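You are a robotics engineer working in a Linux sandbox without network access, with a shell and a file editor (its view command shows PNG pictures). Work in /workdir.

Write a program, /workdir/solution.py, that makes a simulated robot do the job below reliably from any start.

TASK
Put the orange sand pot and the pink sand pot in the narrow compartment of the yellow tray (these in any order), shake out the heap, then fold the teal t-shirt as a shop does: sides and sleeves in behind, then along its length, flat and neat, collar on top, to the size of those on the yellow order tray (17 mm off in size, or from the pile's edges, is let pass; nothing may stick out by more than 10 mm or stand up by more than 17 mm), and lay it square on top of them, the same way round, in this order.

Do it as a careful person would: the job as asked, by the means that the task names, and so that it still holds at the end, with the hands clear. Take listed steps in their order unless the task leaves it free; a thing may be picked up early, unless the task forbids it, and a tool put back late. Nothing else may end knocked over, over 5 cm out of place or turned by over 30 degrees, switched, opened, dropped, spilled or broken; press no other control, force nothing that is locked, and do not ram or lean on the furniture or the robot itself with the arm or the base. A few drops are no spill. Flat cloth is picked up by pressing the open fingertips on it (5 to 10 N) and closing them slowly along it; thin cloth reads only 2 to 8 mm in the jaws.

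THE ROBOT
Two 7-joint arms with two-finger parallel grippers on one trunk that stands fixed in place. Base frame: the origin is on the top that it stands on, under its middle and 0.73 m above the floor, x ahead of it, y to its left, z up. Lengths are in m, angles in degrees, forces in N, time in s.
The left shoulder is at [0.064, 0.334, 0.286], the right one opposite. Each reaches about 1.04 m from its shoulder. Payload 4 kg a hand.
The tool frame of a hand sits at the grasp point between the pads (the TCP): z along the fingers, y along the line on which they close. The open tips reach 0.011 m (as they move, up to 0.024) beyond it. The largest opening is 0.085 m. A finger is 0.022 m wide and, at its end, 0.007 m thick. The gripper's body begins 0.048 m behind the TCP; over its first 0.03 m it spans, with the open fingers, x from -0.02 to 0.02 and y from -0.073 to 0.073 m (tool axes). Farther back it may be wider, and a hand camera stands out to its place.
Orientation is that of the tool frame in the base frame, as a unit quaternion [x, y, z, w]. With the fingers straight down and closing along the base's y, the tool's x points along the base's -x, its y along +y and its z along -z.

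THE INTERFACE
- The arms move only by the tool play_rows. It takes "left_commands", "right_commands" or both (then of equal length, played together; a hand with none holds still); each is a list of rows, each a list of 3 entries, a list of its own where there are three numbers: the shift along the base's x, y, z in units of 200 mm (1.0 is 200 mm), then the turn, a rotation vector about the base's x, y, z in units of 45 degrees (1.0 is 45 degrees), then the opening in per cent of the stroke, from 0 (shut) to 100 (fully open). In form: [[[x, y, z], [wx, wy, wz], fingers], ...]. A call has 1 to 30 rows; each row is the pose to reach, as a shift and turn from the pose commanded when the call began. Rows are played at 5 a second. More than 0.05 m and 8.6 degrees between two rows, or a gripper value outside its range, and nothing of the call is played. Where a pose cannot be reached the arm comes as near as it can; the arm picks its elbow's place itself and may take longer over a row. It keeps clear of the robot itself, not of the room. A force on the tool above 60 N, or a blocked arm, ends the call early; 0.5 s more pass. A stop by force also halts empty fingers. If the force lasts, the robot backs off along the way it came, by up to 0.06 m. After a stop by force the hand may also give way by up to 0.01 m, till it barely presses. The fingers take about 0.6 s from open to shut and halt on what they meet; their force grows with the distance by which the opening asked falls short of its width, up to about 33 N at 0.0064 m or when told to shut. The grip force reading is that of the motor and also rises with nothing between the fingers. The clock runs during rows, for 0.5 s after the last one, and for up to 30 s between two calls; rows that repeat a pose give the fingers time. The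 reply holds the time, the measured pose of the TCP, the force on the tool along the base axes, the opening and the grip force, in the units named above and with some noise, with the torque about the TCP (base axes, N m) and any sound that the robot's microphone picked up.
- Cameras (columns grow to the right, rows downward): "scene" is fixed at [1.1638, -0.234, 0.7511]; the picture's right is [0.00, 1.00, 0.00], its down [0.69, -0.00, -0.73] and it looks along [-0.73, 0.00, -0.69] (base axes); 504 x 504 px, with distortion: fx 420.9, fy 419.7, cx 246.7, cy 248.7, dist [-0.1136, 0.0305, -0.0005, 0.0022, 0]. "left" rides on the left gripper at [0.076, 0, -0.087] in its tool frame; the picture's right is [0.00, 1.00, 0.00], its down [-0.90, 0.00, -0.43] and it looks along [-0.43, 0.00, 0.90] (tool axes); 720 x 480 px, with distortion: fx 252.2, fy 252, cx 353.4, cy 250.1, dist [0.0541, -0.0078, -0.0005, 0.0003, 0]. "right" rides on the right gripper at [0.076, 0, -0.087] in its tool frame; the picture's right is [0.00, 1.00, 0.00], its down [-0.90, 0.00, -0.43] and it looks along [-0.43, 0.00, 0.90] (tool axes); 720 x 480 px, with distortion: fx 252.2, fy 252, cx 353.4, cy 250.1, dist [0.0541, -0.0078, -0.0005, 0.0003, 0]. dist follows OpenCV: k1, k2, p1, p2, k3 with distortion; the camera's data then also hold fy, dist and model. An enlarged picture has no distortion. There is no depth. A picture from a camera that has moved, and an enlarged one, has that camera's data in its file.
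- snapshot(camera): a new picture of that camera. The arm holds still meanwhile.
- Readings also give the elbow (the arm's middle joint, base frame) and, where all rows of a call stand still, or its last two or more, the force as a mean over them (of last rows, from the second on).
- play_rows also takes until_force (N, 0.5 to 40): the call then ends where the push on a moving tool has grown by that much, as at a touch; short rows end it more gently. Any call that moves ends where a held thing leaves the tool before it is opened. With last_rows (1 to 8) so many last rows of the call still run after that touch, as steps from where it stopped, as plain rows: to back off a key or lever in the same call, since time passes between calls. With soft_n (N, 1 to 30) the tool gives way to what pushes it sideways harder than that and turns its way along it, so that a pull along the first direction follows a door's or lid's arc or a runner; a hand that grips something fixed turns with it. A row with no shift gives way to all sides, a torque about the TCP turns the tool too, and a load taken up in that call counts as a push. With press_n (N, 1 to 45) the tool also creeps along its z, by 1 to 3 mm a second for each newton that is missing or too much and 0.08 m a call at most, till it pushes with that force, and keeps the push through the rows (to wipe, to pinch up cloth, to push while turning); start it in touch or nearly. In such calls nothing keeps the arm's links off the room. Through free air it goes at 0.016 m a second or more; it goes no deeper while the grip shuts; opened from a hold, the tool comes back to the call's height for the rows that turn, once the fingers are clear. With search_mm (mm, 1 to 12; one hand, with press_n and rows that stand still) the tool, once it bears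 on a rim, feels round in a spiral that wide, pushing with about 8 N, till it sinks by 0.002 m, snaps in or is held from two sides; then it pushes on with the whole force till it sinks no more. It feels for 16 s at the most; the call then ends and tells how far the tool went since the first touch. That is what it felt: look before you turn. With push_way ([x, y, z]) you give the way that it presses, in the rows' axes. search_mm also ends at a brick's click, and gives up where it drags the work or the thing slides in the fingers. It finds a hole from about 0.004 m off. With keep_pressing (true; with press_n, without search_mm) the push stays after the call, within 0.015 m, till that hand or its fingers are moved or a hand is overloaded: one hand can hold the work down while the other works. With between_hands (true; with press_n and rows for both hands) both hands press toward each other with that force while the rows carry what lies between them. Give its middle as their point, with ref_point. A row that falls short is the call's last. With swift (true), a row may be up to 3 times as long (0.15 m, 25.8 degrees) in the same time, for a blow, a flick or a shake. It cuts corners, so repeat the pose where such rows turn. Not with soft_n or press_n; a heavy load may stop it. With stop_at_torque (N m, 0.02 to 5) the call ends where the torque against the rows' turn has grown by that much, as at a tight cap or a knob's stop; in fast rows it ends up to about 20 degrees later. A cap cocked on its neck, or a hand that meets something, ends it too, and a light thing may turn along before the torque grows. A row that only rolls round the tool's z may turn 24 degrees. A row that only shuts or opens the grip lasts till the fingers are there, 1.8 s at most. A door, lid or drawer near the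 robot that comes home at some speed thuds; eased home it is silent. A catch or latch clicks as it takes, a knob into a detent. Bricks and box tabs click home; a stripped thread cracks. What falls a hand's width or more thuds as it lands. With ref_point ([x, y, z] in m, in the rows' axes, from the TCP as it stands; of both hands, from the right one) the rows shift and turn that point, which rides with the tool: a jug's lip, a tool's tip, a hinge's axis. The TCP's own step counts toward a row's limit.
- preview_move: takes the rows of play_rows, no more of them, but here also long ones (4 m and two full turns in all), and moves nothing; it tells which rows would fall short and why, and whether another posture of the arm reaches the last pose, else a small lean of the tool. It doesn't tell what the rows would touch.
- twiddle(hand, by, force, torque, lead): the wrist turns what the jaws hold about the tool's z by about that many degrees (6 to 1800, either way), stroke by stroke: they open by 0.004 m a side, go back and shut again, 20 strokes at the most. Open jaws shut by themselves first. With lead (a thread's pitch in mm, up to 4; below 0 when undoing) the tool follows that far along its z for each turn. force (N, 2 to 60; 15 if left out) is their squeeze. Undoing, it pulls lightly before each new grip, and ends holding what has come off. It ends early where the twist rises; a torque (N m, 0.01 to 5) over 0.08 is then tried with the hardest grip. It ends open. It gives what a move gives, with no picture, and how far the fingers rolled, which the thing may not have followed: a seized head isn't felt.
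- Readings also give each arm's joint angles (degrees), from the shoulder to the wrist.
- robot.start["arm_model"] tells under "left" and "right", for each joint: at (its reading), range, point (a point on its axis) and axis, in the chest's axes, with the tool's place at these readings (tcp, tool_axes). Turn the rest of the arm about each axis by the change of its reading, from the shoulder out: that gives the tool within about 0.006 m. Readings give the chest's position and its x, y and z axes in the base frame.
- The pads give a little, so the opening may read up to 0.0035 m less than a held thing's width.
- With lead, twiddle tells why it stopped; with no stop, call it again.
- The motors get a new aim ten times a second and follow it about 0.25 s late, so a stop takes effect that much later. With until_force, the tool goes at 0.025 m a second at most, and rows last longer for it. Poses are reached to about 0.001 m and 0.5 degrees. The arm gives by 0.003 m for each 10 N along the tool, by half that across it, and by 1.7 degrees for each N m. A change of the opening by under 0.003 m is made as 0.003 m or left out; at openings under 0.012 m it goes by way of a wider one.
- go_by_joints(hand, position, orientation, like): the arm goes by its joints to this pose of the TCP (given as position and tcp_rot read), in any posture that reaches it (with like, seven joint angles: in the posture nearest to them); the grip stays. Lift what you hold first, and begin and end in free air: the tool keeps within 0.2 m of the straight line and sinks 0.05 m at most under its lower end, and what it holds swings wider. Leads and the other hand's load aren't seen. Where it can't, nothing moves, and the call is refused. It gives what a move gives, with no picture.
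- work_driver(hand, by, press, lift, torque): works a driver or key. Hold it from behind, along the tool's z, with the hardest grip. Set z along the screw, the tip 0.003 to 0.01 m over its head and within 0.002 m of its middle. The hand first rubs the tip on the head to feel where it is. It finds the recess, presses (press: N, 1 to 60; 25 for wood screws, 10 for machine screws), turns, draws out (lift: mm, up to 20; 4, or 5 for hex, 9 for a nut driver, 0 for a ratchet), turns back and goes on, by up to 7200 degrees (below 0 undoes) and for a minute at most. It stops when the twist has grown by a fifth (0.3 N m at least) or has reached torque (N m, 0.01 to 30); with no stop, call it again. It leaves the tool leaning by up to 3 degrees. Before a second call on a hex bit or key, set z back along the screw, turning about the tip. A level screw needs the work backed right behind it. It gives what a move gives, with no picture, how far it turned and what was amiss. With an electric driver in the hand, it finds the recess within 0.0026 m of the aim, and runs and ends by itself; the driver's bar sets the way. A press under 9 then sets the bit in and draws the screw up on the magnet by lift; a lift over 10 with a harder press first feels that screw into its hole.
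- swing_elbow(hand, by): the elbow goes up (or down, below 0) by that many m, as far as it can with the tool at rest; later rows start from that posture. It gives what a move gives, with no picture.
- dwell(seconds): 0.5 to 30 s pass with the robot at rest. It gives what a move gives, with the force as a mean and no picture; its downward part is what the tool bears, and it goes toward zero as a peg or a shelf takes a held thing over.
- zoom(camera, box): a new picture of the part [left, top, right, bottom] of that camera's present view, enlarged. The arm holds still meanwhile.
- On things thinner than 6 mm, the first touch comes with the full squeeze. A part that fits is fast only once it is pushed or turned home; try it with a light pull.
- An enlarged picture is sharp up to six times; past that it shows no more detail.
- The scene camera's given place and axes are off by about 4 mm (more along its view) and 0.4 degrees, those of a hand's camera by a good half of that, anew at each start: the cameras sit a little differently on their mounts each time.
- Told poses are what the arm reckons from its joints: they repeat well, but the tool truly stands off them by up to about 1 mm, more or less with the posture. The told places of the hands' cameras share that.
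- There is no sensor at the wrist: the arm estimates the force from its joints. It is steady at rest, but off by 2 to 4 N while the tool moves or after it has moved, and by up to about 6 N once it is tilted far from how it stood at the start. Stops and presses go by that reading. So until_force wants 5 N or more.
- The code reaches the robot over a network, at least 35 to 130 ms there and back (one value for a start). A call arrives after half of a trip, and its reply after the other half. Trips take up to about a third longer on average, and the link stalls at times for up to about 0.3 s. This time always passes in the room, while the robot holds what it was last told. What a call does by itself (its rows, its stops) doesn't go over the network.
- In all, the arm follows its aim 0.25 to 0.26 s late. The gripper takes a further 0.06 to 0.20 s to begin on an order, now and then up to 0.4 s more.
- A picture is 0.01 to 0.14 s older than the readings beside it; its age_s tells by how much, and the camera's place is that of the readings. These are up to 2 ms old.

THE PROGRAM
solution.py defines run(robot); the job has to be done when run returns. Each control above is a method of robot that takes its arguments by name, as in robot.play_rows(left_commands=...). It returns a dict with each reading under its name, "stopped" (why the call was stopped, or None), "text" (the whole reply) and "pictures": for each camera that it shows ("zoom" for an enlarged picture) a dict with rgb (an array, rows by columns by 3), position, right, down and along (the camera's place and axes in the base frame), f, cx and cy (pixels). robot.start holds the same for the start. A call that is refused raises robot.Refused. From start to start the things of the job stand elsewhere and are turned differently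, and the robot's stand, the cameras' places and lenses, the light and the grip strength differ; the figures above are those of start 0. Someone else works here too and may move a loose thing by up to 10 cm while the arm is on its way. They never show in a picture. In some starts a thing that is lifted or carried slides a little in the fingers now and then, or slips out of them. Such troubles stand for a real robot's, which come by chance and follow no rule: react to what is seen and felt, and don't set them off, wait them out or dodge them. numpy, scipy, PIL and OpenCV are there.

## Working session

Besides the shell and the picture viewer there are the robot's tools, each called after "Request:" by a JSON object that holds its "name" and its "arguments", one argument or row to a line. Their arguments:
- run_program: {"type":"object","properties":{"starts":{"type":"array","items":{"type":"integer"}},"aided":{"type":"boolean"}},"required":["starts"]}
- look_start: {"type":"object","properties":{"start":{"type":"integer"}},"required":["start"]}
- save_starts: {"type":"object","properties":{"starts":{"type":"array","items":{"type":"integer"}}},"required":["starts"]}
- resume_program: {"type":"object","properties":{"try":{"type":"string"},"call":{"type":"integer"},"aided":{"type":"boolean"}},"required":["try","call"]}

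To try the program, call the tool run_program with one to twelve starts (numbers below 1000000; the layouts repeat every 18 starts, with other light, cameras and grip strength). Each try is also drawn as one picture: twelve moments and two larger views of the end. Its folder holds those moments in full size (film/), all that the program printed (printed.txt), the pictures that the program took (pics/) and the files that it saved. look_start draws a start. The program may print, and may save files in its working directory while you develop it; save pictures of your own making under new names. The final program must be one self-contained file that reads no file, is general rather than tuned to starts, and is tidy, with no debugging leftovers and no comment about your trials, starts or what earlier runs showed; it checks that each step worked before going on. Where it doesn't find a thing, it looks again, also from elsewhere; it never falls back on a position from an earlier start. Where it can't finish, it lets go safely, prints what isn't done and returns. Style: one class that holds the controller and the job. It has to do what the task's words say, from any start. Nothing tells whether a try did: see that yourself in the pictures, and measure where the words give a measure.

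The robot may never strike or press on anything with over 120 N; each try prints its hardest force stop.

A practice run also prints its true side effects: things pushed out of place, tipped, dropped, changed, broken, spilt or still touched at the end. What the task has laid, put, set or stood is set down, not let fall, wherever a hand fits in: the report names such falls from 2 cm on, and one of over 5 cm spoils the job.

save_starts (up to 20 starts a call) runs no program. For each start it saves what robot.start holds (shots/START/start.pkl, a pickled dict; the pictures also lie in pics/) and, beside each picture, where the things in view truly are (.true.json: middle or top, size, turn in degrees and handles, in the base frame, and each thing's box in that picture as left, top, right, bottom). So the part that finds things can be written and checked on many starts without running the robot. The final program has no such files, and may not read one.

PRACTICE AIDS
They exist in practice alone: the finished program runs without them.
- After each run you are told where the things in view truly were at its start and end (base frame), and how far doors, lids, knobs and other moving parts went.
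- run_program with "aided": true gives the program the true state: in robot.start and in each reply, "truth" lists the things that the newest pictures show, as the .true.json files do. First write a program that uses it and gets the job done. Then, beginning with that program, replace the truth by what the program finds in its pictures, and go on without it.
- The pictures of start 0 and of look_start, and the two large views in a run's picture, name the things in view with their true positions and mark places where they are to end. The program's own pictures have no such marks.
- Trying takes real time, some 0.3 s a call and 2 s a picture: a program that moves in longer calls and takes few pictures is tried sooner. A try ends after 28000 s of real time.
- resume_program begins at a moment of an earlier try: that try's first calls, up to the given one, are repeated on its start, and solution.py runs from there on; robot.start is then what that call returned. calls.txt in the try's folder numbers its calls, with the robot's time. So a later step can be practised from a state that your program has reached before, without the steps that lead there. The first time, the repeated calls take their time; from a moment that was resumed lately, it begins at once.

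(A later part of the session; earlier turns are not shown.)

Request:
{"name": "run_program", "arguments": {
  "starts": [0,1,4,5,6,11,14,16,2,3,7,8],
  "aided": true
}}

```text
start 0: the program ran to its end; ended at 363 s after 169 calls; force stops 0; side effects: none; picture: runs/016_start0/film.png
truly, at the start (base frame, m): orange sand pot middle [0.52, -0.274, 0.022], turned -11.0 degrees; narrow compartment of the yellow tray top [0.73, -0.289, 0.004], turned -13.0 degrees; pink sand pot middle [0.506, -0.153, 0.022], turned -1.0 degrees; teal t-shirt middle [0.235, -0.159, 0.032], its own corners (two of the hem, then the upper outer ends) [[0.239, -0.238, 0.001], [0.23, -0.166, 0.001], [0.333, -0.11, 0.001], [0.158, -0.214, 0.001]], the middle of its top edge [0.257, -0.075, 0.005], 20% lying open
truly, at the end (base frame, m): orange sand pot middle [0.774, -0.297, 0.026], turned -11.0 degrees; narrow compartment of the yellow tray top [0.73, -0.289, 0.004], turned -13.0 degrees; pink sand pot middle [0.687, -0.276, 0.026], turned -1.0 degrees; teal t-shirt middle [0.732, -0.142, 0.056], its own corners (two of the hem, then the upper outer ends) [[0.737, -0.062, 0.051], [0.629, -0.205, 0.019], [0.73, -0.075, 0.062], [0.8, -0.103, 0.049]], the middle of its top edge [0.771, -0.016, 0.047], 30% lying open; folded teal t-shirt middle [0.773, -0.119, 0.035], turned -11.0 degrees; folded teal t-shirt middle [0.77, -0.119, 0.014], turned -13.0 degrees; yellow order tray middle [0.761, -0.157, 0.008], turned -13.0 degrees; batik mat middle [0.692, 0.18, 0.023], its own corners [[0.651, 0.261, 0.001], [0.79, 0.179, 0.003], [0.74, 0.236, 0.024], [0.625, 0.121, 0.001]], 22% lying open
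done

start 1: the program ran to its end; ended at 401 s after 193 calls; force stops 0; side effects: none; picture: runs/016_start1/film.png
truly, at the start (base frame, m): orange sand pot middle [0.499, -0.229, 0.022], turned -12.0 degrees; narrow compartment of the yellow tray top [0.701, -0.303, 0.004], turned -7.0 degrees; pink sand pot middle [0.51, -0.14, 0.022], turned -14.0 degrees; teal t-shirt middle [0.235, -0.159, 0.032], its own corners (two of the hem, then the upper outer ends) [[0.239, -0.238, 0.001], [0.23, -0.166, 0.001], [0.333, -0.11, 0.001], [0.158, -0.214, 0.001]], the middle of its top edge [0.257, -0.075, 0.005], 20% lying open; batik mat middle [0.692, 0.18, 0.024], its own corners [[0.651, 0.261, 0.001], [0.789, 0.179, 0.003], [0.74, 0.238, 0.024], [0.624, 0.122, 0.001]], 22% lying open; folded teal t-shirt middle [0.723, -0.126, 0.035], turned -6.0 degrees; folded teal t-shirt middle [0.721, -0.128, 0.014], turned -7.0 degrees; yellow order tray middle [0.717, -0.168, 0.008], turned -7.0 degrees
truly, at the end (base frame, m): orange sand pot middle [0.743, -0.304, 0.026], turned -11.0 degrees; narrow compartment of the yellow tray top [0.702, -0.303, 0.004], turned -7.0 degrees; pink sand pot middle [0.654, -0.293, 0.026], turned -14.0 degrees; teal t-shirt middle [0.701, -0.138, 0.058], its own corners (two of the hem, then the upper outer ends) [[0.681, -0.046, 0.056], [0.631, -0.184, 0.04], [0.708, -0.084, 0.067], [0.75, -0.061, 0.047]], the middle of its top edge [0.757, -0.027, 0.047], 31% lying open; folded teal t-shirt middle [0.724, -0.127, 0.035], turned -6.0 degrees; folded teal t-shirt middle [0.722, -0.128, 0.014], turned -7.0 degrees; yellow order tray middle [0.717, -0.168, 0.008], turned -7.0 degrees; batik mat middle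 [0.692, 0.18, 0.023], its own corners [[0.651, 0.261, 0.001], [0.79, 0.179, 0.003], [0.739, 0.235, 0.025], [0.625, 0.121, 0.001]], 22% lying open
done

start 4: the program ran to its end; ended at 335 s after 152 calls; force stops 0; side effects: none; picture: runs/016_start4/film.png
truly, at the start (base frame, m): orange sand pot middle [0.517, -0.236, 0.022], turned 35.0 degrees; narrow compartment of the yellow tray top [0.741, -0.287, 0.004], turned 3.0 degrees; pink sand pot middle [0.516, -0.164, 0.022], turned -3.0 degrees; teal t-shirt middle [0.235, -0.159, 0.032], its own corners (two of the hem, then the upper outer ends) [[0.239, -0.238, 0.001], [0.23, -0.166, 0.001], [0.333, -0.11, 0.001], [0.158, -0.214, 0.001]], the middle of its top edge [0.257, -0.075, 0.005], 20% lying open; batik mat middle [0.692, 0.18, 0.024], its own corners [[0.651, 0.261, 0.001], [0.789, 0.179, 0.003], [0.74, 0.238, 0.024], [0.624, 0.122, 0.001]], 22% lying open
truly, at the end (base frame, m): orange sand pot middle [0.79, -0.277, 0.026], turned 37.0 degrees; narrow compartment of the yellow tray top [0.741, -0.287, 0.004], turned 3.0 degrees; pink sand pot middle [0.7, -0.284, 0.026], turned -3.0 degrees; teal t-shirt middle [0.695, -0.125, 0.048], its own corners (two of the hem, then the upper outer ends) [[0.582, -0.19, 0.007], [0.599, -0.153, 0.015], [0.728, -0.048, 0.054], [0.718, -0.07, 0.047]], the middle of its top edge [0.695, 0.023, 0.024], 38% lying open; folded teal t-shirt middle [0.732, -0.11, 0.035], turned 4.0 degrees; folded teal t-shirt middle [0.73, -0.111, 0.014], turned 3.0 degrees; yellow order tray middle [0.733, -0.152, 0.008], turned 3.0 degrees; batik mat middle [0.692, 0.18, 0.024], its own corners [[0.651, 0.261, 0.001], [0.79, 0.179, 0.003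], [0.739, 0.237, 0.023], [0.625, 0.121, 0.001]], 22% lying open
done

start 5: the program ran to its end; ended at 405 s after 183 calls; force stops 0; side effects: none; picture: runs/016_start5/film.png
truly, at the start (base frame, m): orange sand pot middle [0.506, -0.22, 0.022], turned -5.0 degrees; narrow compartment of the yellow tray top [0.727, -0.294, 0.004], turned -5.0 degrees; pink sand pot middle [0.517, -0.121, 0.022], turned -5.0 degrees; teal t-shirt middle [0.235, -0.159, 0.032], its own corners (two of the hem, then the upper outer ends) [[0.239, -0.238, 0.001], [0.23, -0.166, 0.001], [0.333, -0.11, 0.001], [0.158, -0.214, 0.001]], the middle of its top edge [0.257, -0.075, 0.005], 20% lying open
truly, at the end (base frame, m): orange sand pot middle [0.774, -0.302, 0.026], turned -3.0 degrees; narrow compartment of the yellow tray top [0.728, -0.294, 0.004], turned -5.0 degrees; pink sand pot middle [0.682, -0.293, 0.026], turned -6.0 degrees; teal t-shirt middle [0.723, -0.123, 0.06], its own corners (two of the hem, then the upper outer ends) [[0.68, -0.049, 0.065], [0.783, -0.147, 0.055], [0.698, -0.089, 0.072], [0.761, -0.047, 0.047]], the middle of its top edge [0.746, -0.007, 0.047], 28% lying open; folded teal t-shirt middle [0.745, -0.117, 0.035], turned -4.0 degrees; folded teal t-shirt middle [0.742, -0.119, 0.014], turned -5.0 degrees; yellow order tray middle [0.739, -0.159, 0.008], turned -5.0 degrees; batik mat middle [0.692, 0.18, 0.024], its own corners [[0.651, 0.261, 0.001], [0.789, 0.179, 0.003], [0.74, 0.238, 0.024], [0.624, 0.122, 0.001]], 22% lying open
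done

start 6: the program ran to its end; ended at 424 s after 194 calls; force stops 0; side effects: none; picture: runs/016_start6/film.png
truly, at the start (base frame, m): orange sand pot middle [0.518, -0.224, 0.022], turned -27.0 degrees; narrow compartment of the yellow tray top [0.772, -0.28, 0.004], turned 0.0 degrees; pink sand pot middle [0.519, -0.147, 0.022], turned 0.0 degrees; teal t-shirt middle [0.235, -0.159, 0.032], its own corners (two of the hem, then the upper outer ends) [[0.239, -0.238, 0.001], [0.23, -0.166, 0.001], [0.333, -0.11, 0.001], [0.158, -0.214, 0.001]], the middle of its top edge [0.257, -0.075, 0.005], 20% lying open
truly, at the end (base frame, m): orange sand pot middle [0.823, -0.274, 0.026], turned -27.0 degrees; narrow compartment of the yellow tray top [0.772, -0.28, 0.004], turned 0.0 degrees; pink sand pot middle [0.73, -0.274, 0.026], turned 6.0 degrees; teal t-shirt middle [0.768, -0.116, 0.059], its own corners (two of the hem, then the upper outer ends) [[0.721, -0.049, 0.065], [0.843, -0.083, 0.066], [0.721, -0.105, 0.072], [0.82, -0.077, 0.061]], the middle of its top edge [0.761, -0.014, 0.047], 26% lying open; folded teal t-shirt middle [0.774, -0.103, 0.035], turned 1.0 degrees; folded teal t-shirt middle [0.772, -0.104, 0.014], turned 0.0 degrees; yellow order tray middle [0.772, -0.144, 0.008], turned 0.0 degrees; batik mat middle [0.692, 0.18, 0.024], its own corners [[0.651, 0.261, 0.001], [0.79, 0.179, 0.003], [0.74, 0.236, 0.024], [0.624, 0.121, 0.001]], 22% lying open
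done

start 11: the program ran to its end; ended at 357 s after 166 calls; force stops 0; side effects: none; picture: runs/016_start11/film.png
truly, at the start (base frame, m): orange sand pot middle [0.512, -0.262, 0.022], turned 16.0 degrees; narrow compartment of the yellow tray top [0.709, -0.304, 0.004], turned -6.0 degrees; pink sand pot middle [0.516, -0.125, 0.022], turned 26.0 degrees; teal t-shirt middle [0.235, -0.159, 0.032], its own corners (two of the hem, then the upper outer ends) [[0.239, -0.238, 0.001], [0.23, -0.166, 0.001], [0.333, -0.11, 0.001], [0.158, -0.214, 0.001]], the middle of its top edge [0.257, -0.075, 0.005], 20% lying open; folded teal t-shirt middle [0.729, -0.127, 0.035], turned -6.0 degrees; batik mat middle [0.692, 0.18, 0.024], its own corners [[0.651, 0.261, 0.001], [0.789, 0.179, 0.003], [0.74, 0.238, 0.024], [0.624, 0.122, 0.001]], 22% lying open
truly, at the end (base frame, m): orange sand pot middle [0.755, -0.302, 0.026], turned 17.0 degrees; narrow compartment of the yellow tray top [0.709, -0.304, 0.004], turned -6.0 degrees; pink sand pot middle [0.665, -0.292, 0.026], turned 26.0 degrees; teal t-shirt middle [0.723, -0.127, 0.058], its own corners (two of the hem, then the upper outer ends) [[0.675, -0.063, 0.065], [0.826, -0.077, 0.063], [0.703, -0.084, 0.069], [0.749, -0.051, 0.052]], the middle of its top edge [0.738, -0.038, 0.052], 28% lying open; folded teal t-shirt middle [0.729, -0.13, 0.035], turned -6.0 degrees; folded teal t-shirt middle [0.728, -0.13, 0.014], turned -7.0 degrees; yellow order tray middle [0.724, -0.169, 0.008], turned -6.0 degrees; batik mat middle [0.692, 0.18, 0.023], its own corners [[0.651, 0.261, 0.001], [0.79, 0.179, 0.003], [0.74, 0.237, 0.023], [0.626, 0.12, 0.001]], 22% lying open
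done

start 14: the program ran to its end; ended at 364 s after 169 calls; force stops 0; side effects: none; picture: runs/016_start14/film.png
truly, at the start (base frame, m): orange sand pot middle [0.5, -0.237, 0.022], turned 21.0 degrees; narrow compartment of the yellow tray top [0.719, -0.291, 0.004], turned -5.0 degrees; pink sand pot middle [0.511, -0.142, 0.022], turned 5.0 degrees; teal t-shirt middle [0.235, -0.159, 0.032], its own corners (two of the hem, then the upper outer ends) [[0.239, -0.238, 0.001], [0.23, -0.166, 0.001], [0.333, -0.11, 0.001], [0.158, -0.214, 0.001]], the middle of its top edge [0.257, -0.075, 0.005], 20% lying open; folded teal t-shirt middle [0.736, -0.114, 0.035], turned -5.0 degrees
truly, at the end (base frame, m): orange sand pot middle [0.765, -0.293, 0.026], turned 23.0 degrees; narrow compartment of the yellow tray top [0.719, -0.291, 0.004], turned -5.0 degrees; pink sand pot middle [0.675, -0.284, 0.026], turned 5.0 degrees; teal t-shirt middle [0.73, -0.113, 0.059], its own corners (two of the hem, then the upper outer ends) [[0.677, -0.056, 0.067], [0.797, -0.069, 0.065], [0.708, -0.091, 0.064], [0.752, -0.087, 0.053]], the middle of its top edge [0.738, -0.024, 0.067], 25% lying open; folded teal t-shirt middle [0.738, -0.116, 0.035], turned -4.0 degrees; folded teal t-shirt middle [0.735, -0.116, 0.014], turned -5.0 degrees; yellow order tray middle [0.731, -0.156, 0.008], turned -5.0 degrees; batik mat middle [0.692, 0.18, 0.023], its own corners [[0.651, 0.261, 0.001], [0.79, 0.179, 0.003], [0.74, 0.237, 0.023], [0.625, 0.121, 0.001]], 22% lying open
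done

start 16: the program ran to its end; ended at 325 s after 155 calls; force stops 0; side effects: none; picture: runs/016_start16/film.png
truly, at the start (base frame, m): orange sand pot middle [0.5, -0.282, 0.022], turned 5.0 degrees; narrow compartment of the yellow tray top [0.721, -0.29, 0.004], turned -5.0 degrees; pink sand pot middle [0.505, -0.157, 0.022], turned -7.0 degrees; teal t-shirt middle [0.235, -0.159, 0.032], its own corners (two of the hem, then the upper outer ends) [[0.239, -0.238, 0.001], [0.23, -0.166, 0.001], [0.333, -0.11, 0.001], [0.158, -0.214, 0.001]], the middle of its top edge [0.257, -0.075, 0.005], 20% lying open; folded teal t-shirt middle [0.737, -0.113, 0.035], turned -4.0 degrees
truly, at the end (base frame, m): orange sand pot middle [0.771, -0.291, 0.026], turned 5.0 degrees; narrow compartment of the yellow tray top [0.722, -0.29, 0.004], turned -5.0 degrees; pink sand pot middle [0.681, -0.281, 0.026], turned -10.0 degrees; teal t-shirt middle [0.732, -0.121, 0.059], its own corners (two of the hem, then the upper outer ends) [[0.697, -0.056, 0.065], [0.802, -0.069, 0.069], [0.726, -0.085, 0.068], [0.761, -0.085, 0.055]], the middle of its top edge [0.737, -0.033, 0.048], 26% lying open; folded teal t-shirt middle [0.739, -0.114, 0.035], turned -3.0 degrees; folded teal t-shirt middle [0.736, -0.115, 0.014], turned -5.0 degrees; yellow order tray middle [0.733, -0.155, 0.008], turned -5.0 degrees; batik mat middle [0.692, 0.18, 0.024], its own corners [[0.651, 0.261, 0.001], [0.79, 0.179, 0.003], [0.74, 0.238, 0.024], [0.624, 0.122, 0.001]], 22% lying open
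done

start 2: the program ran to its end; ended at 440 s after 194 calls; force stops 0; side effects: none; picture: runs/016_start2/film.png
truly, at the start (base frame, m): orange sand pot middle [0.507, -0.277, 0.022], turned -36.0 degrees; narrow compartment of the yellow tray top [0.732, -0.273, 0.004], turned -7.0 degrees; pink sand pot middle [0.52, -0.151, 0.022], turned -4.0 degrees; teal t-shirt middle [0.253, -0.165, 0.032], its own corners (two of the hem, then the upper outer ends) [[0.249, -0.086, 0.001], [0.258, -0.158, 0.001], [0.155, -0.214, 0.001], [0.33, -0.11, 0.001]], the middle of its top edge [0.231, -0.249, 0.005], 20% lying open
truly, at the end (base frame, m): orange sand pot middle [0.776, -0.275, 0.026], turned -34.0 degrees; narrow compartment of the yellow tray top [0.732, -0.273, 0.004], turned -7.0 degrees; pink sand pot middle [0.687, -0.263, 0.026], turned -4.0 degrees; teal t-shirt middle [0.757, -0.109, 0.059], its own corners (two of the hem, then the upper outer ends) [[0.709, -0.039, 0.059], [0.789, -0.071, 0.065], [0.756, -0.057, 0.066], [0.783, -0.042, 0.052]], the middle of its top edge [0.772, -0.011, 0.047], 28% lying open; folded teal t-shirt middle [0.755, -0.098, 0.035], turned -7.0 degrees; folded teal t-shirt middle [0.753, -0.099, 0.014], turned -8.0 degrees; yellow order tray middle [0.749, -0.138, 0.008], turned -7.0 degrees; batik mat middle [0.692, 0.18, 0.023], its own corners [[0.651, 0.261, 0.001], [0.79, 0.179, 0.003], [0.739, 0.236, 0.024], [0.624, 0.122, 0.001]], 22% lying open
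done

start 3: the program ran to its end; ended at 362 s after 169 calls; force stops 0; side effects: none; picture: runs/016_start3/film.png
truly, at the start (base frame, m): orange sand pot middle [0.491, -0.239, 0.022], turned -24.0 degrees; narrow compartment of the yellow tray top [0.712, -0.307, 0.004], turned -4.0 degrees; pink sand pot middle [0.506, -0.142, 0.022], turned 4.0 degrees; teal t-shirt middle [0.253, -0.165, 0.032], its own corners (two of the hem, then the upper outer ends) [[0.249, -0.086, 0.001], [0.258, -0.158, 0.001], [0.155, -0.214, 0.001], [0.33, -0.11, 0.001]], the middle of its top edge [0.231, -0.249, 0.005], 20% lying open; folded teal t-shirt middle [0.726, -0.13, 0.035], turned -4.0 degrees; folded teal t-shirt middle [0.724, -0.131, 0.014], turned -5.0 degrees; batik mat middle [0.692, 0.18, 0.024], its own corners [[0.651, 0.261, 0.001], [0.789, 0.179, 0.003], [0.74, 0.238, 0.024], [0.624, 0.122, 0.001]], 22% lying open; yellow order tray middle [0.722, -0.172, 0.008], turned -4.0 degrees
truly, at the end (base frame, m): orange sand pot middle [0.759, -0.309, 0.026], turned -17.0 degrees; narrow compartment of the yellow tray top [0.712, -0.307, 0.004], turned -4.0 degrees; pink sand pot middle [0.668, -0.302, 0.026], turned 4.0 degrees; teal t-shirt middle [0.725, -0.13, 0.058], its own corners (two of the hem, then the upper outer ends) [[0.682, -0.079, 0.067], [0.787, -0.079, 0.066], [0.7, -0.097, 0.065], [0.731, -0.05, 0.061]], the middle of its top edge [0.746, -0.041, 0.049], 27% lying open; folded teal t-shirt middle [0.726, -0.131, 0.035], turned -4.0 degrees; folded teal t-shirt middle [0.724, -0.132, 0.014], turned -5.0 degrees; yellow order tray middle [0.722, -0.172, 0.008], turned -4.0 degrees; batik mat middle [0.692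, 0.18, 0.023], its own corners [[0.651, 0.261, 0.001], [0.79, 0.179, 0.003], [0.74, 0.236, 0.024], [0.625, 0.121, 0.001]], 22% lying open
done

start 7: the program ran to its end; ended at 359 s after 169 calls; force stops 0; side effects: none; picture: runs/016_start7/film.png
truly, at the start (base frame, m): orange sand pot middle [0.5, -0.242, 0.022], turned 15.0 degrees; narrow compartment of the yellow tray top [0.692, -0.302, 0.004], turned 2.0 degrees; pink sand pot middle [0.51, -0.123, 0.022], turned 4.0 degrees; teal t-shirt middle [0.253, -0.165, 0.032], its own corners (two of the hem, then the upper outer ends) [[0.249, -0.086, 0.001], [0.258, -0.158, 0.001], [0.155, -0.214, 0.001], [0.33, -0.11, 0.001]], the middle of its top edge [0.231, -0.249, 0.005], 20% lying open; folded teal t-shirt middle [0.685, -0.124, 0.035], turned 3.0 degrees; folded teal t-shirt middle [0.684, -0.126, 0.014], turned 2.0 degrees
truly, at the end (base frame, m): orange sand pot middle [0.736, -0.299, 0.026], turned 14.0 degrees; narrow compartment of the yellow tray top [0.692, -0.302, 0.004], turned 2.0 degrees; pink sand pot middle [0.646, -0.304, 0.026], turned 3.0 degrees; teal t-shirt middle [0.68, -0.135, 0.06], its own corners (two of the hem, then the upper outer ends) [[0.604, -0.086, 0.061], [0.707, -0.07, 0.06], [0.614, -0.103, 0.076], [0.703, -0.072, 0.065]], the middle of its top edge [0.697, -0.044, 0.047], 24% lying open; folded teal t-shirt middle [0.685, -0.125, 0.035], turned 3.0 degrees; folded teal t-shirt middle [0.684, -0.126, 0.014], turned 2.0 degrees; yellow order tray middle [0.686, -0.167, 0.008], turned 2.0 degrees; batik mat middle [0.692, 0.179, 0.023], its own corners [[0.651, 0.261, 0.001], [0.79, 0.179, 0.002], [0.739, 0.233, 0.026], [0.625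, 0.121, 0.001]], 22% lying open
done

start 8: the program ran to its end; ended at 348 s after 166 calls; force stops 0; side effects: none; picture: runs/016_start8/film.png
truly, at the start (base frame, m): orange sand pot middle [0.523, -0.281, 0.022], turned 10.0 degrees; narrow compartment of the yellow tray top [0.753, -0.312, 0.004], turned 3.0 degrees; pink sand pot middle [0.523, -0.173, 0.022], turned 0.0 degrees; teal t-shirt middle [0.253, -0.165, 0.032], its own corners (two of the hem, then the upper outer ends) [[0.249, -0.086, 0.001], [0.258, -0.158, 0.001], [0.155, -0.214, 0.001], [0.33, -0.11, 0.001]], the middle of its top edge [0.231, -0.249, 0.005], 20% lying open; folded teal t-shirt middle [0.744, -0.134, 0.035], turned 4.0 degrees; folded teal t-shirt middle [0.742, -0.136, 0.014], turned 3.0 degrees; yellow order tray middle [0.745, -0.177, 0.008], turned 3.0 degrees; batik mat middle [0.692, 0.181, 0.024], its own corners [[0.651, 0.261, 0.001], [0.789, 0.179, 0.003], [0.74, 0.238, 0.024], [0.624, 0.122, 0.001]], 22% lying open
truly, at the end (base frame, m): orange sand pot middle [0.797, -0.305, 0.026], turned 13.0 degrees; narrow compartment of the yellow tray top [0.753, -0.312, 0.004], turned 3.0 degrees; pink sand pot middle [0.706, -0.31, 0.026], turned 0.0 degrees; teal t-shirt middle [0.747, -0.141, 0.059], its own corners (two of the hem, then the upper outer ends) [[0.671, -0.097, 0.068], [0.787, -0.086, 0.068], [0.713, -0.088, 0.066], [0.764, -0.078, 0.059]], the middle of its top edge [0.723, -0.051, 0.047], 27% lying open; folded teal t-shirt middle [0.744, -0.136, 0.035], turned 4.0 degrees; folded teal t-shirt middle [0.742, -0.137, 0.014], turned 3.0 degrees; yellow order tray middle [0.745, -0.177, 0.008], turned 3.0 degrees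; batik mat middle [0.692, 0.18, 0.023], its own corners [[0.651, 0.261, 0.001], [0.79, 0.179, 0.003], [0.739, 0.237, 0.024], [0.624, 0.122, 0.001]], 22% lying open
done
```

```bash
cd /workdir/dev; ls; wc -l main.py tray.py fold6.py devx.py; ls ../tries 2>/dev/null | tail -30; ls /workdir
```

```text
base.py
cl.py
cs.py
devx.py
dry.py
e1.py
e2.py
e3.py
e4.py
fold1.py
fold2.py
fold3.py
fold4.py
fold5.py
fold6.py
ft.py
geo.py
hm.py
hv.py
ids.py
main.py
main_008.py
main_012.py
main_014.py
main_015.py
mk.sh
mock.py
mont.py
o1.py
o2.py
per.py
real.py
sm.py
sol_008.py
sv.py
sv2.py
sv3.py
t4.py
t5.py
t6.py
tl.py
tp.py
tray.py
tray_008.py
tray_014.py
tt.py
v1
vm.py
  574 main.py
  108 tray.py
  141 fold6.py
  139 devx.py
  962 total
dev
pics
runs
shots
solution.py
start0
tmp
```

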